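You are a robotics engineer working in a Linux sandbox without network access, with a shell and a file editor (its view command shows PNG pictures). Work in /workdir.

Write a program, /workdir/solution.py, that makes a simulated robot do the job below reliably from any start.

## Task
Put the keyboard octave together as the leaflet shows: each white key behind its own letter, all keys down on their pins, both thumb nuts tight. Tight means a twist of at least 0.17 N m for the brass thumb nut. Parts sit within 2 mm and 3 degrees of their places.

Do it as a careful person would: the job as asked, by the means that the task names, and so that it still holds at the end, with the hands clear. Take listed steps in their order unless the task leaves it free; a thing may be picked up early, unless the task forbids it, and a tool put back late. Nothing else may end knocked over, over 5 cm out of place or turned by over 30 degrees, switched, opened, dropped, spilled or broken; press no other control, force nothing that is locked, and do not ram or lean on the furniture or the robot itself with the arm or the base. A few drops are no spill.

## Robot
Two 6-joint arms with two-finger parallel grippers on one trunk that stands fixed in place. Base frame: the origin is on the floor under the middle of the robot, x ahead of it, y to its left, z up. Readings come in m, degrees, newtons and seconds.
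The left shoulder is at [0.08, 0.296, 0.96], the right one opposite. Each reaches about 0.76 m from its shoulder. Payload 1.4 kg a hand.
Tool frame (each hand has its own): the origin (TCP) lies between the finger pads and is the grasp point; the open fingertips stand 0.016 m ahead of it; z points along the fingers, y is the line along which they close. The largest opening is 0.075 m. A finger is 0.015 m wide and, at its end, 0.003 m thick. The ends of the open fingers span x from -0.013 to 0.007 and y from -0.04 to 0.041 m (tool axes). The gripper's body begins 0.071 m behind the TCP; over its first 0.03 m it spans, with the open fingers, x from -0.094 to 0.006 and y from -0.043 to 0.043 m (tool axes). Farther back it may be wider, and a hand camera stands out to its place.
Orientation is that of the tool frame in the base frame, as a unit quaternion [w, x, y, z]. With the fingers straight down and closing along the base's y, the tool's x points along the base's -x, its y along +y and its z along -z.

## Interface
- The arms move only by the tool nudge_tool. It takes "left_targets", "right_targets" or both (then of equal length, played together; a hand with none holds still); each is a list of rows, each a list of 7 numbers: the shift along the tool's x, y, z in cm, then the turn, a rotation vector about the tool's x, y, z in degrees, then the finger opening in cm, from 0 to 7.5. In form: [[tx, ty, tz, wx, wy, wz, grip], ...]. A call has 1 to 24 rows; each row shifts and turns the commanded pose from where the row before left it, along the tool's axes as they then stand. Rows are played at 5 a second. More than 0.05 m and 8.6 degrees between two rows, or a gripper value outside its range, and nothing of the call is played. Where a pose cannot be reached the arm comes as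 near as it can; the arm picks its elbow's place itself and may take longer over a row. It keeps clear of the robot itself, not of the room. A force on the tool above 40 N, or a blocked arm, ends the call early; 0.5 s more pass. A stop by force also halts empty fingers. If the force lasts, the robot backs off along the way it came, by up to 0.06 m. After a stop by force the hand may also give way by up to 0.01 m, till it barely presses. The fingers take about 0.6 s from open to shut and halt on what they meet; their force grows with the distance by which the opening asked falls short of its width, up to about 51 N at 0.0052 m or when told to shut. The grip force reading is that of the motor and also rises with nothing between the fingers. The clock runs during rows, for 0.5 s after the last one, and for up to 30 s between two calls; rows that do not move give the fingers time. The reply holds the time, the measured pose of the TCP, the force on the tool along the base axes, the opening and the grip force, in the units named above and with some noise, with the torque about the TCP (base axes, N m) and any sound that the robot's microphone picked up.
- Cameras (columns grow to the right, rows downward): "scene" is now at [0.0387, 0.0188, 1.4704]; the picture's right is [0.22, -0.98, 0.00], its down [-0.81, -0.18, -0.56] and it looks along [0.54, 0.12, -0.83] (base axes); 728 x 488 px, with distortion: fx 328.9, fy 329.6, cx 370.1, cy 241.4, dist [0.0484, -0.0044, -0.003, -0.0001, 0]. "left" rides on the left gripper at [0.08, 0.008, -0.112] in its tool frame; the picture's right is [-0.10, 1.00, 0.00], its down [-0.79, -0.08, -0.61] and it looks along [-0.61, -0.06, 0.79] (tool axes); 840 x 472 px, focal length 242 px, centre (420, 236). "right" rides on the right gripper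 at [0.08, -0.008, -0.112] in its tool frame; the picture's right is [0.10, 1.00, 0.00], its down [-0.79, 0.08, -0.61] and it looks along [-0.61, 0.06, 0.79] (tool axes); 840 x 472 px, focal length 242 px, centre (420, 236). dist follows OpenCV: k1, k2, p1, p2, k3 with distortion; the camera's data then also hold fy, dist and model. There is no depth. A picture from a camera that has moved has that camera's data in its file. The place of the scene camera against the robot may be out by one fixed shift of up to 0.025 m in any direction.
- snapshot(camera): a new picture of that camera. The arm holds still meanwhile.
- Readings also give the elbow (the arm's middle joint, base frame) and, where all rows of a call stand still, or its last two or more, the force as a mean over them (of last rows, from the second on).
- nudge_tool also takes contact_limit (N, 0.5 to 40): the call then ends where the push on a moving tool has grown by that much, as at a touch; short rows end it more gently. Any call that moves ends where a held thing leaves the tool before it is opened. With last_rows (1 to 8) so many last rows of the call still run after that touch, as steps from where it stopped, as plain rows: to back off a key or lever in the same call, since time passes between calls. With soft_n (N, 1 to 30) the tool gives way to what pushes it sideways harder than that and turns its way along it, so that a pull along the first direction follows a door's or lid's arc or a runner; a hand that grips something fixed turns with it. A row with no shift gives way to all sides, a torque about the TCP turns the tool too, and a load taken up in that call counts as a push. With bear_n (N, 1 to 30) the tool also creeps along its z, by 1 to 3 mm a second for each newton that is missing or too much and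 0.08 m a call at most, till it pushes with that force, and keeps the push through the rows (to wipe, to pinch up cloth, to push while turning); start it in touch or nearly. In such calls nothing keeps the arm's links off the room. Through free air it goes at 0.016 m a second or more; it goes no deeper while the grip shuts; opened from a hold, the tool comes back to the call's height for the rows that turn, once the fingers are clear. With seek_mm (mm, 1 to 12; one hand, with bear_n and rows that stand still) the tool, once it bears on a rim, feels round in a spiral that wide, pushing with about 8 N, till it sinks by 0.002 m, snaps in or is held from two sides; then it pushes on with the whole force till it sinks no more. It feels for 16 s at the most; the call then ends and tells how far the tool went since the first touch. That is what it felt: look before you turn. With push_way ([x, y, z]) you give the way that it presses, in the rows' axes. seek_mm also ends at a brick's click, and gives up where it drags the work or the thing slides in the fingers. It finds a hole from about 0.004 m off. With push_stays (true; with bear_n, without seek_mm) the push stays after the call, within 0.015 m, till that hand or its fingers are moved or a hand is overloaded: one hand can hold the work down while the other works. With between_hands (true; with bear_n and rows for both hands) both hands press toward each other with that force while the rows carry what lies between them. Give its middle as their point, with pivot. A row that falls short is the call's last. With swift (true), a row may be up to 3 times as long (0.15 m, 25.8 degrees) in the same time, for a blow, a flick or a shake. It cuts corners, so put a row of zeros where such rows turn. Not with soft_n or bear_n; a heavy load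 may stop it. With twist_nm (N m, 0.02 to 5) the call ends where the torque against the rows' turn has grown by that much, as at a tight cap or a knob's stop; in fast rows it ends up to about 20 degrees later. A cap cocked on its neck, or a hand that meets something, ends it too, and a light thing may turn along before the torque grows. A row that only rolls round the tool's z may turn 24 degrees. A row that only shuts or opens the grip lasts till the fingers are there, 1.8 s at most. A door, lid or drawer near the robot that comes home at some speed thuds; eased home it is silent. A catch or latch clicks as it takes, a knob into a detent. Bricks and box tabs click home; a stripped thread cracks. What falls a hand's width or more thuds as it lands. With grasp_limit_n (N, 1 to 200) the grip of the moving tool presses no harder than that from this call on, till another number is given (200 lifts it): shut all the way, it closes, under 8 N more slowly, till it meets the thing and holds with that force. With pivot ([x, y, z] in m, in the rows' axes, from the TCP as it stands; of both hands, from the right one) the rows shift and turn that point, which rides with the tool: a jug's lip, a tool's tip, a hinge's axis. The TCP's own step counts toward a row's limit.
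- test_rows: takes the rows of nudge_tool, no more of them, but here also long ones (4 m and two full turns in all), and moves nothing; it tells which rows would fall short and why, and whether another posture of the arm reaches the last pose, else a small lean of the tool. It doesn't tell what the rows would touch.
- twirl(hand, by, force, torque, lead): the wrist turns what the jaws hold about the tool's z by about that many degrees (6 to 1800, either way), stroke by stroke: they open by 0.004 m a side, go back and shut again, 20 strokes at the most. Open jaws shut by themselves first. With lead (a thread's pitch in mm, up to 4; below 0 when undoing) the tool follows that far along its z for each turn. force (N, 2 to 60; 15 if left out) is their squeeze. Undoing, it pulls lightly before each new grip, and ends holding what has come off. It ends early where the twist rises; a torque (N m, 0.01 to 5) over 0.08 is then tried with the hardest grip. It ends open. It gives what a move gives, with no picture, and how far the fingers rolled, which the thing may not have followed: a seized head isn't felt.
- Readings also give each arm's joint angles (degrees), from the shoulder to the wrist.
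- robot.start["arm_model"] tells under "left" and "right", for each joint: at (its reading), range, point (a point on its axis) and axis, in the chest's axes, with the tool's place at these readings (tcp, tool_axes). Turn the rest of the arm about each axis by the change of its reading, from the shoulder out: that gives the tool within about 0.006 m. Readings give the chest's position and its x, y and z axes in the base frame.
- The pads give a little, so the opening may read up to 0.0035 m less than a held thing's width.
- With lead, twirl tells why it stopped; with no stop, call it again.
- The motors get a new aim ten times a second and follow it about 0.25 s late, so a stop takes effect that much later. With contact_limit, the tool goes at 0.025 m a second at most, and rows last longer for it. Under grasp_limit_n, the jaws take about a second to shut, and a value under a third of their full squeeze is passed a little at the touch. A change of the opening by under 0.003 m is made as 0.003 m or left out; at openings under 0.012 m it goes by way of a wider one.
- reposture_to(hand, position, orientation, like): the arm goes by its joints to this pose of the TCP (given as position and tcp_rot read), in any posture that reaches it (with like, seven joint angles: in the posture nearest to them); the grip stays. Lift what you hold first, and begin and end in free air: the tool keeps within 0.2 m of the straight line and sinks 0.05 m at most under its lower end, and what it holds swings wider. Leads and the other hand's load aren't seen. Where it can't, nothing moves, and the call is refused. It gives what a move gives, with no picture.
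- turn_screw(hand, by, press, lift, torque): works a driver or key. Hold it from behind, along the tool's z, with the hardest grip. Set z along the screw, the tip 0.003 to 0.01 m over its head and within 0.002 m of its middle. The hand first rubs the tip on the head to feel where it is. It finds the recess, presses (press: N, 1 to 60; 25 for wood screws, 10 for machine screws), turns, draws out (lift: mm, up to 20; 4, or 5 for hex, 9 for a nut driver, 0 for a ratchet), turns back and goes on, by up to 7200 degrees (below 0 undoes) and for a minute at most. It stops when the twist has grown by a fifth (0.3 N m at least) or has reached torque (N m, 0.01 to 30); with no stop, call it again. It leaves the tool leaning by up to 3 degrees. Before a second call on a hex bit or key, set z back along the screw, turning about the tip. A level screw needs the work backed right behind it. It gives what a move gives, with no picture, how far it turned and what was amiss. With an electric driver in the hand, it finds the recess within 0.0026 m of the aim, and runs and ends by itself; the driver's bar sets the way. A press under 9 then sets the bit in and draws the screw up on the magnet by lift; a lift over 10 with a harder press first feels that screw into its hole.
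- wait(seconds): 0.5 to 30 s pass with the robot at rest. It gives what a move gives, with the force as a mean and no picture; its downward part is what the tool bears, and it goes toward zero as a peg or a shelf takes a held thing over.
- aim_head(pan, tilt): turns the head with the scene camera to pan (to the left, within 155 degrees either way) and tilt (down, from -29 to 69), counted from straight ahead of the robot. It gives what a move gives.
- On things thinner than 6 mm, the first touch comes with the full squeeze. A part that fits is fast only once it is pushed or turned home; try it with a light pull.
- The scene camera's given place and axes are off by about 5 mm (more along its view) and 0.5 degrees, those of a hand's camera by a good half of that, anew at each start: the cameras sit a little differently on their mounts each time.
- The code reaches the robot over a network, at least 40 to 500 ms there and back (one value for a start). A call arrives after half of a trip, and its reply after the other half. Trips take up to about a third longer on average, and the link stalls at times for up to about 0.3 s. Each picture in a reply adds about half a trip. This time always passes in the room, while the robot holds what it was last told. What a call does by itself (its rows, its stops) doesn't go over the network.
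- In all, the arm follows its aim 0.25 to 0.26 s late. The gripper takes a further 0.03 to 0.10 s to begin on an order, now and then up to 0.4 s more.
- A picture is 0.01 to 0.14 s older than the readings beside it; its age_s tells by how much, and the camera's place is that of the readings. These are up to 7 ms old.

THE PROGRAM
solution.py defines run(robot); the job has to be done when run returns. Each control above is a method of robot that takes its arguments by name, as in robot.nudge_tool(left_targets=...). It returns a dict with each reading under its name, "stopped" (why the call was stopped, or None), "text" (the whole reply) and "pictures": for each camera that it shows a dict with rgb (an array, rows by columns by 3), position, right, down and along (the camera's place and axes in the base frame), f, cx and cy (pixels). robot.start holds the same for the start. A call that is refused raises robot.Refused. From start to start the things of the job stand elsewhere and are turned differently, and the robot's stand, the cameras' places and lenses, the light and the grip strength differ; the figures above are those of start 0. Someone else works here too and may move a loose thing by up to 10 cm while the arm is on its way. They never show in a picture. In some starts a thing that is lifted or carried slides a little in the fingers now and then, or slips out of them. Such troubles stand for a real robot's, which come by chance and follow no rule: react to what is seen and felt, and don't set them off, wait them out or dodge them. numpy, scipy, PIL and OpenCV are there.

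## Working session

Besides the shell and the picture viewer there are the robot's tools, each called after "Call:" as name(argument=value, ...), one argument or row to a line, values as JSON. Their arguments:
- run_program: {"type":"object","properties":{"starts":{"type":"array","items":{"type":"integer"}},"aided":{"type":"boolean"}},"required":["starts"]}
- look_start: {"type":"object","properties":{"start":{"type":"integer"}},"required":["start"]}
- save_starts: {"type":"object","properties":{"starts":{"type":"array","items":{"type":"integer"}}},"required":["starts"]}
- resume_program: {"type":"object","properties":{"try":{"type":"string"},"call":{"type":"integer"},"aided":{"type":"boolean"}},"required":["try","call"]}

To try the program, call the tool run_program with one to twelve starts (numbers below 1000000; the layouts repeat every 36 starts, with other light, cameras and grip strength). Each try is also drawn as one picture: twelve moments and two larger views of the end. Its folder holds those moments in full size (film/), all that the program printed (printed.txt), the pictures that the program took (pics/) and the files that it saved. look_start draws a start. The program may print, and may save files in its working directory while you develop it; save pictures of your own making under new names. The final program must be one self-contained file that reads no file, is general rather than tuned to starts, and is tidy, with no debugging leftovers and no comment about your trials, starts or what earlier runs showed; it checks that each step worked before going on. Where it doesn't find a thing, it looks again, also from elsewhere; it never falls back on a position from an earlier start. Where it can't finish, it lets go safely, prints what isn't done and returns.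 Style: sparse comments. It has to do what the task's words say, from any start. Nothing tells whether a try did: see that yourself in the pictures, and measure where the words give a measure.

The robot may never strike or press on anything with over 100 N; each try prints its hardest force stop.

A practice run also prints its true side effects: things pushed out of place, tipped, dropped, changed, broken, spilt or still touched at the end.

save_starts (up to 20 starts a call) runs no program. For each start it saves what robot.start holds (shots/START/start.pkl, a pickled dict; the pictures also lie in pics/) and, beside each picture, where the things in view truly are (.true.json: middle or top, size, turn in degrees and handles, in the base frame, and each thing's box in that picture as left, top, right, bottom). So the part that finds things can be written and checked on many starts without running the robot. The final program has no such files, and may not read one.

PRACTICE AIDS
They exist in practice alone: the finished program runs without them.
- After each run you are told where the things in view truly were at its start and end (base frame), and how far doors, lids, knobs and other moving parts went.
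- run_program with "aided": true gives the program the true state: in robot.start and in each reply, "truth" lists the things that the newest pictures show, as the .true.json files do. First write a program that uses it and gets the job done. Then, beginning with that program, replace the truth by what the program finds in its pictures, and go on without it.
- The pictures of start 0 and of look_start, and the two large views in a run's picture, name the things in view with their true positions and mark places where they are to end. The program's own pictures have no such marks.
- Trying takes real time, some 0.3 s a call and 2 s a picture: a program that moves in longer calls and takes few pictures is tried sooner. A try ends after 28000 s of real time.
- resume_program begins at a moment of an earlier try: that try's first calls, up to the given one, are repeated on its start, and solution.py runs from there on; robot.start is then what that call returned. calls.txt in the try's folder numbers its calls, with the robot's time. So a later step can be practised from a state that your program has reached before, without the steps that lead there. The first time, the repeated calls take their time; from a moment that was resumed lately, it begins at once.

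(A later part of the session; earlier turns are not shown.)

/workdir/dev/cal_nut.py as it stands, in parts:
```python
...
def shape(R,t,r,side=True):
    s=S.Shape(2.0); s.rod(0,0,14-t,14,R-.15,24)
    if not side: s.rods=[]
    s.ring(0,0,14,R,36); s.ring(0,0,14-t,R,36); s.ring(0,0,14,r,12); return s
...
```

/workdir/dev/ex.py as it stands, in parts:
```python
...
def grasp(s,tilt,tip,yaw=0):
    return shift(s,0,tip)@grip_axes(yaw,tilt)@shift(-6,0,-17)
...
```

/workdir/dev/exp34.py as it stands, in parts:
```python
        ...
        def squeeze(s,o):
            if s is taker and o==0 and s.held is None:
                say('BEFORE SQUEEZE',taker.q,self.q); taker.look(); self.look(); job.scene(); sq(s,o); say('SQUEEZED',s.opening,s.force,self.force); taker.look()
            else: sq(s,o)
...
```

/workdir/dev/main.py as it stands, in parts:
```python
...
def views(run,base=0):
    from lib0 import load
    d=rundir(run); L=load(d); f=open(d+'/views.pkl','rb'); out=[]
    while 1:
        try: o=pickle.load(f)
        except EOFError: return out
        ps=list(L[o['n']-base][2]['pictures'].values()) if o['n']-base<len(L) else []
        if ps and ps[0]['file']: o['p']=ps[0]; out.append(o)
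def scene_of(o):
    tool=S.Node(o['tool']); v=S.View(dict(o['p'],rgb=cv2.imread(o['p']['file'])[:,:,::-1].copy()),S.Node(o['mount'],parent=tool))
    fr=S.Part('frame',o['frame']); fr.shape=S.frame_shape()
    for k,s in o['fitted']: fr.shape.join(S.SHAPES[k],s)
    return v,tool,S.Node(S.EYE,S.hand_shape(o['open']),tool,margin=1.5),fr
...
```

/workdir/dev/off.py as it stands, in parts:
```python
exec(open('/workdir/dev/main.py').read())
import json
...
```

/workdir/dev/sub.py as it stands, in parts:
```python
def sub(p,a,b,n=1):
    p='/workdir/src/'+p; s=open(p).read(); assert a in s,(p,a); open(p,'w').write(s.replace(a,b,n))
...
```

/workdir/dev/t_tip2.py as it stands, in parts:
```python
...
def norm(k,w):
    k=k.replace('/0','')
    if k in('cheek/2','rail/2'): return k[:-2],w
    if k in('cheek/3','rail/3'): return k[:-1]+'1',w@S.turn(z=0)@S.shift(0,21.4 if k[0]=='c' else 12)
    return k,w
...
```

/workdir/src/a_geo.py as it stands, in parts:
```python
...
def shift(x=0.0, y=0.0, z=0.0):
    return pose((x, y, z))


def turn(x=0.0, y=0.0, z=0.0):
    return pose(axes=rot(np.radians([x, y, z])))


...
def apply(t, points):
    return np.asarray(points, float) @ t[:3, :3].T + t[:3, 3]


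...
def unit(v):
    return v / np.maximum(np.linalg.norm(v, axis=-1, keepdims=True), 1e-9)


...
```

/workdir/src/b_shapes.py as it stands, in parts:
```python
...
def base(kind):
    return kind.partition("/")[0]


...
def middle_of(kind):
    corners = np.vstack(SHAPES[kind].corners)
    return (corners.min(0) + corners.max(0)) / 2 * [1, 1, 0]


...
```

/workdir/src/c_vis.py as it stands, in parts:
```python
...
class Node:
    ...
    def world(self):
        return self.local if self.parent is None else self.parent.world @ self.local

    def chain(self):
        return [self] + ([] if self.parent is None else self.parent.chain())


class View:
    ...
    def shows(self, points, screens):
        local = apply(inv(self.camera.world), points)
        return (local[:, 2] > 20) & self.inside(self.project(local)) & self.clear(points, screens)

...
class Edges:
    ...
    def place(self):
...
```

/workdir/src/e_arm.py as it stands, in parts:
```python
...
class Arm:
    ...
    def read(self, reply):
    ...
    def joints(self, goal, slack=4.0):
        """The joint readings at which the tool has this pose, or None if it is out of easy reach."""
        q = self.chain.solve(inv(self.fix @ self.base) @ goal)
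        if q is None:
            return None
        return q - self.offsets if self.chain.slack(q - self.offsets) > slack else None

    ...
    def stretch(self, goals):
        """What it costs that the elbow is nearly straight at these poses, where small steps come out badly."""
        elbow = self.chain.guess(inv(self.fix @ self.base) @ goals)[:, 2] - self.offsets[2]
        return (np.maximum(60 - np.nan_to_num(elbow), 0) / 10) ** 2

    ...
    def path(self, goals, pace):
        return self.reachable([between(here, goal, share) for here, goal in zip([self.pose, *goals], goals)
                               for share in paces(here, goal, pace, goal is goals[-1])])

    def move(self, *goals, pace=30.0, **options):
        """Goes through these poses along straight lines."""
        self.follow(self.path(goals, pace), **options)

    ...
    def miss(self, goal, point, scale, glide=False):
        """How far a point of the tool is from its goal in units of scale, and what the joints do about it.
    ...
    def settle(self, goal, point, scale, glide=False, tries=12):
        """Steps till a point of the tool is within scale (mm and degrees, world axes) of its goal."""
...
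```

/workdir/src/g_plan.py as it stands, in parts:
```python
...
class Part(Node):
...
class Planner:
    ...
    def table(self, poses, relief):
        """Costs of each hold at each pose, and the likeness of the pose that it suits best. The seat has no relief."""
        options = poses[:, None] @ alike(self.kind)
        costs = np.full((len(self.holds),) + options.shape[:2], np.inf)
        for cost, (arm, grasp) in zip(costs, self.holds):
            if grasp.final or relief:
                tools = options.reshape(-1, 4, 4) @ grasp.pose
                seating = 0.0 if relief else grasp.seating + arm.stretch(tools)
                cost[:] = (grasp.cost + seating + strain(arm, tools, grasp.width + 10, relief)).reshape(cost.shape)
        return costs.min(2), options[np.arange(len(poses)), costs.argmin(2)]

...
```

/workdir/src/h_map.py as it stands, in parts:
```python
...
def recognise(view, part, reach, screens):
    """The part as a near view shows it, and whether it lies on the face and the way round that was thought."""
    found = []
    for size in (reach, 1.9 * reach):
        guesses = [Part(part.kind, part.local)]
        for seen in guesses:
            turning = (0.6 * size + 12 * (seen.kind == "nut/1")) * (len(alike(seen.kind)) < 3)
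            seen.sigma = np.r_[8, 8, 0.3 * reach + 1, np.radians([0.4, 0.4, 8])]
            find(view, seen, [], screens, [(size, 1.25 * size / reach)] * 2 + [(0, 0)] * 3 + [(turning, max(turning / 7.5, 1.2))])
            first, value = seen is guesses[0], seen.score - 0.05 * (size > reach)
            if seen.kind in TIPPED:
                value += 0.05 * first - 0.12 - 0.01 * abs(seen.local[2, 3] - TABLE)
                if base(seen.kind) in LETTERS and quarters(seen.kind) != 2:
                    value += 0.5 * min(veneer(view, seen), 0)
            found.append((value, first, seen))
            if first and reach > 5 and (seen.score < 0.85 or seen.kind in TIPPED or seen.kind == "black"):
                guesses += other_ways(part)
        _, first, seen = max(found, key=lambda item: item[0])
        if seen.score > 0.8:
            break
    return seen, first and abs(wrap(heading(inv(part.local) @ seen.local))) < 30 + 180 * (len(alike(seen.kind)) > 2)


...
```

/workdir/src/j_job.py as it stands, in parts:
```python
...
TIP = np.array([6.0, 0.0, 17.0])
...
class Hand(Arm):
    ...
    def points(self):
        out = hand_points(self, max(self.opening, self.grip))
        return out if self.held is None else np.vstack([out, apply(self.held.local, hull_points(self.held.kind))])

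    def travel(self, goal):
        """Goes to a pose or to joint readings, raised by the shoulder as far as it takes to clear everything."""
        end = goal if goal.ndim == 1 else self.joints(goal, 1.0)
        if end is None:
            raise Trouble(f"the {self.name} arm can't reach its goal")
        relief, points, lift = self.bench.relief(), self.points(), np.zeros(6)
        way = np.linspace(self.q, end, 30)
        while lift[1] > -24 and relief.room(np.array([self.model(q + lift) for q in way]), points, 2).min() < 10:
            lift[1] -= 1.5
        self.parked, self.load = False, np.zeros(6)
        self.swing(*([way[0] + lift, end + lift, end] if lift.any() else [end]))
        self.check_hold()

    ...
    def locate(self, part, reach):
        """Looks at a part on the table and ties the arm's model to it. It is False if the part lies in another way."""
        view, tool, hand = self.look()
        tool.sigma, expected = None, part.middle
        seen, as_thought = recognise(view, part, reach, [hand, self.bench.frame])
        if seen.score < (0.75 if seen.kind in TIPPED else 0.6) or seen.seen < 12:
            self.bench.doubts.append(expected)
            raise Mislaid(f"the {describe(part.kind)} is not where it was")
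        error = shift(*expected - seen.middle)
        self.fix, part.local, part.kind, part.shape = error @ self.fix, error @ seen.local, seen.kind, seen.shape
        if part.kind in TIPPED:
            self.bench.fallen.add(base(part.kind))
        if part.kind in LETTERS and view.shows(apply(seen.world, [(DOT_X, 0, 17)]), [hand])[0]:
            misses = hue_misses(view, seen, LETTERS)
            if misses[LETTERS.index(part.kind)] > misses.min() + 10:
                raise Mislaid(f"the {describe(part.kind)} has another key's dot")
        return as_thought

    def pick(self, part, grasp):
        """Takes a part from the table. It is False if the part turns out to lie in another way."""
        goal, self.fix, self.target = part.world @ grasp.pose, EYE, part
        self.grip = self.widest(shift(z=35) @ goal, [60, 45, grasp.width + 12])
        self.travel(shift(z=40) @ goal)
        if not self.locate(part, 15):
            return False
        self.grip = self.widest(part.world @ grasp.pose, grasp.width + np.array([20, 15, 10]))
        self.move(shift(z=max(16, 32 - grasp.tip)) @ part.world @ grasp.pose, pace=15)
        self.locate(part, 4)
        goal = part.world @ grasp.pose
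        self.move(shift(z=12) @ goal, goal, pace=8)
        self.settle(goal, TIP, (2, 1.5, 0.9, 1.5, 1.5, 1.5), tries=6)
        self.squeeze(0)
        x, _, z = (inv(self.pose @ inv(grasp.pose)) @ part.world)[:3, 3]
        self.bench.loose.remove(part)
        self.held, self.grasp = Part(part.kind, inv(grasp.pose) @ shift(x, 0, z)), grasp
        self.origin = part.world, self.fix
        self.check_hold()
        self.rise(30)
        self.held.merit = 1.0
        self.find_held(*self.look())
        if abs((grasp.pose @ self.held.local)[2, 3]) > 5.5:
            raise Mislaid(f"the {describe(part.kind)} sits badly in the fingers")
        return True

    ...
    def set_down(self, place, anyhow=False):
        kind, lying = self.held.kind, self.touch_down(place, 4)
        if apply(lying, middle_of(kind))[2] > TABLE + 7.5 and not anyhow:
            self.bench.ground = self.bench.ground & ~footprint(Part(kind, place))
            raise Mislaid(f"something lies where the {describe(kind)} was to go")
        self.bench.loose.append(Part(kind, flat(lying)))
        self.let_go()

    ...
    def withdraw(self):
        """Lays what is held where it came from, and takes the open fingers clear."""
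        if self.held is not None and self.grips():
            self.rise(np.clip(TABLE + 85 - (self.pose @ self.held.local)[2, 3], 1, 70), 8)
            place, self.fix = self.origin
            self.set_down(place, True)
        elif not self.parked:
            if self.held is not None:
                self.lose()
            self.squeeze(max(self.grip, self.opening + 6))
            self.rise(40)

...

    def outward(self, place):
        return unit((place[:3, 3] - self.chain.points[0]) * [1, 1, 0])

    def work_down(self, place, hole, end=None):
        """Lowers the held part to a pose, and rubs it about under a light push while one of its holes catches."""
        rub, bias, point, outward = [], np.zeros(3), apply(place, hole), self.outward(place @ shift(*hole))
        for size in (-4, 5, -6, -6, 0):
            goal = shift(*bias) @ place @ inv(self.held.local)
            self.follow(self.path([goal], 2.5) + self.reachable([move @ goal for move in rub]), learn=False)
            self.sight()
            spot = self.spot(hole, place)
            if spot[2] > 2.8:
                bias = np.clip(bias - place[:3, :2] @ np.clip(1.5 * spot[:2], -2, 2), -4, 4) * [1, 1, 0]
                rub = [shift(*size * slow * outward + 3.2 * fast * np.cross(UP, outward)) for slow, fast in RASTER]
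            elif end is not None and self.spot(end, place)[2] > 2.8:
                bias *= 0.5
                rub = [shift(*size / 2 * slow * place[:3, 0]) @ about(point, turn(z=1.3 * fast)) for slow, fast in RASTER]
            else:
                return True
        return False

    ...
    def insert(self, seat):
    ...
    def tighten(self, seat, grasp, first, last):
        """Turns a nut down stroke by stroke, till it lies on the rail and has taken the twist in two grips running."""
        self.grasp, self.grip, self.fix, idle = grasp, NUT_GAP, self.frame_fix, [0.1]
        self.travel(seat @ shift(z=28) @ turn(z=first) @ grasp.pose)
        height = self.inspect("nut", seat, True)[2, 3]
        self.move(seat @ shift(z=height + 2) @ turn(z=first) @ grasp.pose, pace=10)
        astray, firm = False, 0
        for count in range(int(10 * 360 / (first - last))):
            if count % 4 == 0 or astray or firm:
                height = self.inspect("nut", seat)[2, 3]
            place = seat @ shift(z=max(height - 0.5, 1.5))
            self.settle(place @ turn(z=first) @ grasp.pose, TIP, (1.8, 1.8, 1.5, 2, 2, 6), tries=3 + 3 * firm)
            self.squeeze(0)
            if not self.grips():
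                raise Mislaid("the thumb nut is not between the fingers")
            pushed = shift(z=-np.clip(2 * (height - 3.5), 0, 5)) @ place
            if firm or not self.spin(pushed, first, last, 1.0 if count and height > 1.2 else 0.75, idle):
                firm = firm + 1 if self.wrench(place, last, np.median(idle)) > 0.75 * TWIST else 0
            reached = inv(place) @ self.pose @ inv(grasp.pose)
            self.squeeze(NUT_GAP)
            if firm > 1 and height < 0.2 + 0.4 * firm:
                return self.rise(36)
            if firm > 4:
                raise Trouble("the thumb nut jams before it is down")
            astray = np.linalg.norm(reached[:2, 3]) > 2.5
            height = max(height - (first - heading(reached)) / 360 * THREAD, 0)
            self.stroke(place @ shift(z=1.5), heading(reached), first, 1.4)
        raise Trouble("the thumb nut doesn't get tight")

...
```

```bash
cd /workdir && mkdir -p bak/c039 && cp src/*.py bak/c039/ && python - <<'E'
import sys; sys.path.insert(0,'/workdir/dev')
from sub import sub,rep
# a
sub('g_plan.py',"seating = 0.0 if relief else grasp.seating + arm.stretch(tools)","seating = 0.25 * arm.stretch(tools) if relief else grasp.seating + arm.stretch(tools)")
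# c
sub('j_job.py','''        end = goal if goal.ndim == 1 else self.joints(goal, 1.0)
        if end is None:''','''        end = next((q for q in (self.joints(near, 1.0) for near in self.nearer(goal, 40)) if q is not None), None)
        if end is None:''')
sub('j_job.py','''"""Goes to a pose or to joint readings, raised by the shoulder as far as it takes to clear everything."""''','''"""Goes to a pose, or nearly, raised by the shoulder as far as it takes to clear everything."""''')
sub('j_job.py','''    def travel(self, goal):''','''    def outward(self, place):
        return unit((place[:3, 3] - self.chain.points[0]) * [1, 1, 0])

    def nearer(self, place, most):
        """A pose, and the same pose ever nearer to the shoulder."""
        return np.array([shift(*-back * self.outward(place)) @ place for back in np.arange(0, most + 1, 5)])

    def travel(self, goal):''')
sub('j_job.py','''    def outward(self, place):
        return unit((place[:3, 3] - self.chain.points[0]) * [1, 1, 0])

    def work_down''','''    def work_down''')
sub('j_job.py','''            place, self.fix = self.origin
            self.set_down(place, True)''','''            place, self.fix = self.origin
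            places = self.nearer(place, 100)
            slack = np.min([self.slack(shift(z=z) @ places @ inv(self.held.local)) for z in (-4, 35)], 0)
            self.set_down(places[np.argmax(slack > 4)], True)''')
# d
sub('j_job.py','''        if part.kind in LETTERS and view.shows(apply(seen.world, [(DOT_X, 0, 17)]), [hand])[0]:''','''        dot = apply(seen.world, [(DOT_X, 0, 17)])
        if part.kind in LETTERS and view.shows(dot, [hand])[0] and np.linalg.norm(dot - view.camera.world[:3, 3]) < 180:''')
# e
sub('h_map.py','''value += 0.05 * first - 0.12 - 0.01 * abs(seen.local[2, 3] - TABLE)''','''value += 0.05 * first + (0.09 if seen.kind == "nut/2" else -0.12) - 0.01 * abs(seen.local[2, 3] - TABLE)''')
sub('h_map.py','''seen.kind in TIPPED or seen.kind == "black"):''','''seen.kind in TIPPED or seen.kind in ("black", "nut")):''')
# b
sub('j_job.py','''        self.move(shift(z=12) @ goal, goal, pace=8)
        self.settle(goal, TIP, (2, 1.5, 0.9, 1.5, 1.5, 1.5), tries=6)
        self.squeeze(0)''','''        self.move(shift(z=12) @ goal, goal, pace=8)
        self.close_in(goal, (2, 1.5, 0.9, 1.5, 1.5, 1.5), 6)
        self.squeeze(0)''')
sub('j_job.py','''            self.settle(place @ turn(z=first) @ grasp.pose, TIP, (1.8, 1.8, 1.5, 2, 2, 6), tries=3 + 3 * firm)''','''            self.close_in(place @ turn(z=first) @ grasp.pose, (1.8, 1.8, 1.5, 2, 2, 6), 3 + 3 * firm)''')
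sub('j_job.py','''    def pick(self, part, grasp):''','''    def close_in(self, goal, scale, tries):
        """Settles the fingers at a grasp. Steps go astray on a stretched arm, so it has more leeway, and may come down anew."""
        scale = np.multiply(scale, 1 + min(self.stretch(goal[None])[0], 6) / 4)
        for attempt in range(3):
            if attempt:
                self.move(shift(z=12) @ goal, goal, pace=8)
            self.settle(goal, TIP, scale, tries=tries >> attempt)
            if np.abs(self.miss(goal, TIP, (5, 5, 3, 6, 6, 15))[0]).max() < 1:
                return

    def pick(self, part, grasp):''')
E
grep -n "travel(" src/*.py; cat dev/off.py | head -40
```

```text
src/j_job.py:63:    def travel(self, goal):
src/j_job.py:145:        self.travel(shift(z=40) @ goal)
src/j_job.py:231:        self.travel(shift(z=35) @ place @ inv(self.held.local))
src/j_job.py:262:        self.travel(place @ inv(self.held.local))
src/j_job.py:268:            taker.travel(shift(z=50) @ goal)
src/j_job.py:304:        self.travel(shift(z=30) @ first)
src/j_job.py:380:        self.travel(seat @ shift(z=meets + 14) @ lean @ inv(self.held.local))
src/j_job.py:474:        self.travel(shift(z=30) @ goal)
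src/j_job.py:487:            self.travel(shift(z=np.random.default_rng().uniform(25, 40)) @ seat @ self.grasp.pose)
src/j_job.py:543:        self.travel(seat @ shift(z=28) @ turn(z=first) @ grasp.pose)
src/j_job.py:574:        self.travel(shift(z=45) @ frame.world @ grasp.pose)
src/j_job.py:648:            hand.travel(shift(*hand.chain.points[0][:2], TABLE) @ turn(z=bearing) @ shift(430, 0, 200) @ grip_axes(0, 25))
exec(open('/workdir/dev/main.py').read())
import json
def pic(run,name):
    f=rundir(run)+'/pics/'+name; p=json.load(open(f+'.json')); p['rgb']=cv2.imread(f+'.png')[:,:,::-1].copy(); return p
```

```bash
cd /workdir && cat > /tmp/nu2.py <<'E'
exec(open('/workdir/dev/rp.py').read())
for run in sys.argv[1:]:
  prev=-9
  for o in views(run):
    if o['what']!='locate': continue
    second=o['n']-prev<=3; prev=o['n']
    if second: continue
    parts=[S.Part(k,w) for k,w in o['loose']]
    tip=S.apply(o['tool'],S.TIP)
    if not parts: continue
    nut=min(parts,key=lambda p:np.linalg.norm((S.apply(p.world,p.shape.points)-tip)[:,:2],axis=1).min())
    if S.base(nut.kind)!='nut': continue
    v,tool,hand,fr=scene_of(o); res=[]
    for k in ('nut','nut/2'):
        t=time.time(); q=S.Part(k,S.shift(3,-2,0)@S.shift(*nut.middle)@S.shift(*-S.middle_of(k)))
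        seen,ok=S.recognise(v,q,15,[hand,fr]); res.append('%s->%s %.2f %s %.1fs'%(k,seen.kind,seen.score,ok,time.time()-t))
    print(run,o['n'],nut.kind,'tilt %d'%np.degrees(np.arccos(-o['tool'][2,2])),*res,flush=True)
E
ls runs | grep "^03[58]" | tr '\n' ' '; (timeout 550 python /tmp/nu2.py 38.93 38.58 38.59 38.60 38.61 38.62 > /tmp/o1.txt 2>&1 &  timeout 550 python /tmp/nu2.py 38.64 38.65 38.83 $(ls runs | grep ^035 | head -5 | sed 's/035_start/35./') > /tmp/o2.txt 2>&1; wait); cat /tmp/o1.txt /tmp/o2.txt
```

```text
035_start34 035_start35 035_start36 035_start37 035_start38 035_start39 035_start40 035_start41 035_start42 035_start43 035_start44 035_start45 038_start58 038_start59 038_start60 038_start61 038_start62 038_start63 038_start64 038_start65 038_start83 038_start87 038_start88 038_start93 38.93 711 nut tilt 20 nut->nut 0.99 True 0.8s nut/2->nut 0.99 False 0.8s
38.93 735 nut tilt 19 nut->nut 1.00 True 0.9s nut/2->nut 1.00 False 0.8s
38.93 860 nut tilt 28 nut->nut 1.00 True 0.9s nut/2->nut 1.00 False 0.8s
38.93 878 nut tilt 47 nut->nut/2 0.76 False 1.7s nut/2->nut/2 0.76 True 1.7s
38.93 923 nut tilt 46 nut->nut/2 0.80 False 0.9s nut/2->nut/2 0.80 True 0.9s
38.58 654 nut tilt 27 nut->nut/2 0.10 False 1.8s nut/2->nut/2 0.10 True 1.7s
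38.58 660 nut tilt 35 nut->nut 0.97 True 0.9s nut/2->nut 0.97 False 0.8s
38.58 843 nut tilt 19 nut->nut 1.00 True 0.9s nut/2->nut 1.00 False 0.8s
38.59 790 nut tilt 36 nut->nut 0.99 True 0.9s nut/2->nut 0.99 False 0.8s
38.59 955 nut tilt 28 nut->nut 1.00 True 0.8s nut/2->nut 1.00 False 0.8s
38.60 587 nut tilt 29 nut->nut 1.00 True 0.8s nut/2->nut 1.00 False 0.8s
38.60 606 nut tilt 36 nut->nut 0.98 True 0.8s nut/2->nut 0.98 False 0.7s
38.60 724 nut tilt 27 nut->nut 0.96 True 0.7s nut/2->nut 0.96 False 0.7s
38.61 730 nut tilt 35 nut->nut 1.00 True 0.8s nut/2->nut 1.00 False 0.8s
38.61 910 nut tilt 19 nut->nut 1.00 True 0.8s nut/2->nut 1.00 False 0.8s
38.62 682 nut tilt 36 nut->nut 0.97 True 0.8s nut/2->nut 0.97 False 0.8s
38.62 859 nut tilt 20 nut->nut 1.00 True 0.8s nut/2->nut 1.00 False 0.8s
38.64 591 nut tilt 35 nut->nut 1.00 True 0.8s nut/2->nut 1.00 False 0.8s
38.64 709 nut tilt 28 nut->nut 0.98 True 0.9s nut/2->nut 0.98 False 0.8s
38.65 761 nut tilt 27 nut->nut 1.00 True 0.9s nut/2->nut 1.00 False 0.8s
38.65 912 nut tilt 28 nut->nut 1.00 True 0.9s nut/2->nut 1.00 False 0.8s
38.83 651 nut tilt 35 nut->nut 0.99 True 0.9s nut/2->nut 0.99 False 0.8s
38.83 994 nut tilt 27 nut->nut 1.00 True 0.9s nut/2->nut 1.00 False 0.9s
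35.34 678 nut tilt 41 nut->nut 1.00 True 0.9s nut/2->nut 1.00 False 0.8s
35.34 811 nut tilt 20 nut->nut 1.00 True 0.9s nut/2->nut 1.00 False 0.8s
35.35 613 nut tilt 36 nut->nut 1.00 True 0.9s nut/2->nut 1.00 False 0.8s
35.35 768 nut tilt 27 nut->nut 1.00 True 0.9s nut/2->nut 1.00 False 0.9s
35.36 668 nut tilt 20 nut->nut 1.00 True 0.9s nut/2->nut 1.00 False 0.8s
35.36 687 nut tilt 20 nut->nut 0.99 True 0.9s nut/2->nut 0.99 False 0.8s
35.36 802 nut tilt 36 nut->nut 1.00 True 0.8s nut/2->nut 1.00 False 0.8s
35.37 716 nut tilt 46 nut->nut 1.00 True 0.8s nut/2->nut 1.00 False 0.7s
35.37 829 nut tilt 28 nut->nut 1.00 True 0.7s nut/2->nut 1.00 False 0.7s
35.38 839 nut tilt 35 nut->nut 0.99 True 0.8s nut/2->nut 0.99 False 0.8s
35.38 1011 nut tilt 20 nut->nut 0.96 True 0.9s nut/2->nut 0.96 False 0.8s
```

```bash
cd /workdir && cat solution.py && cp src/*.py bak/c039/ && cat src/*.py > /tmp/s.py && python -m py_compile /tmp/s.py && echo ok
```

```text
exec(open('/workdir/dev/main.py').read())
def run(robot): main(robot)
ok
```

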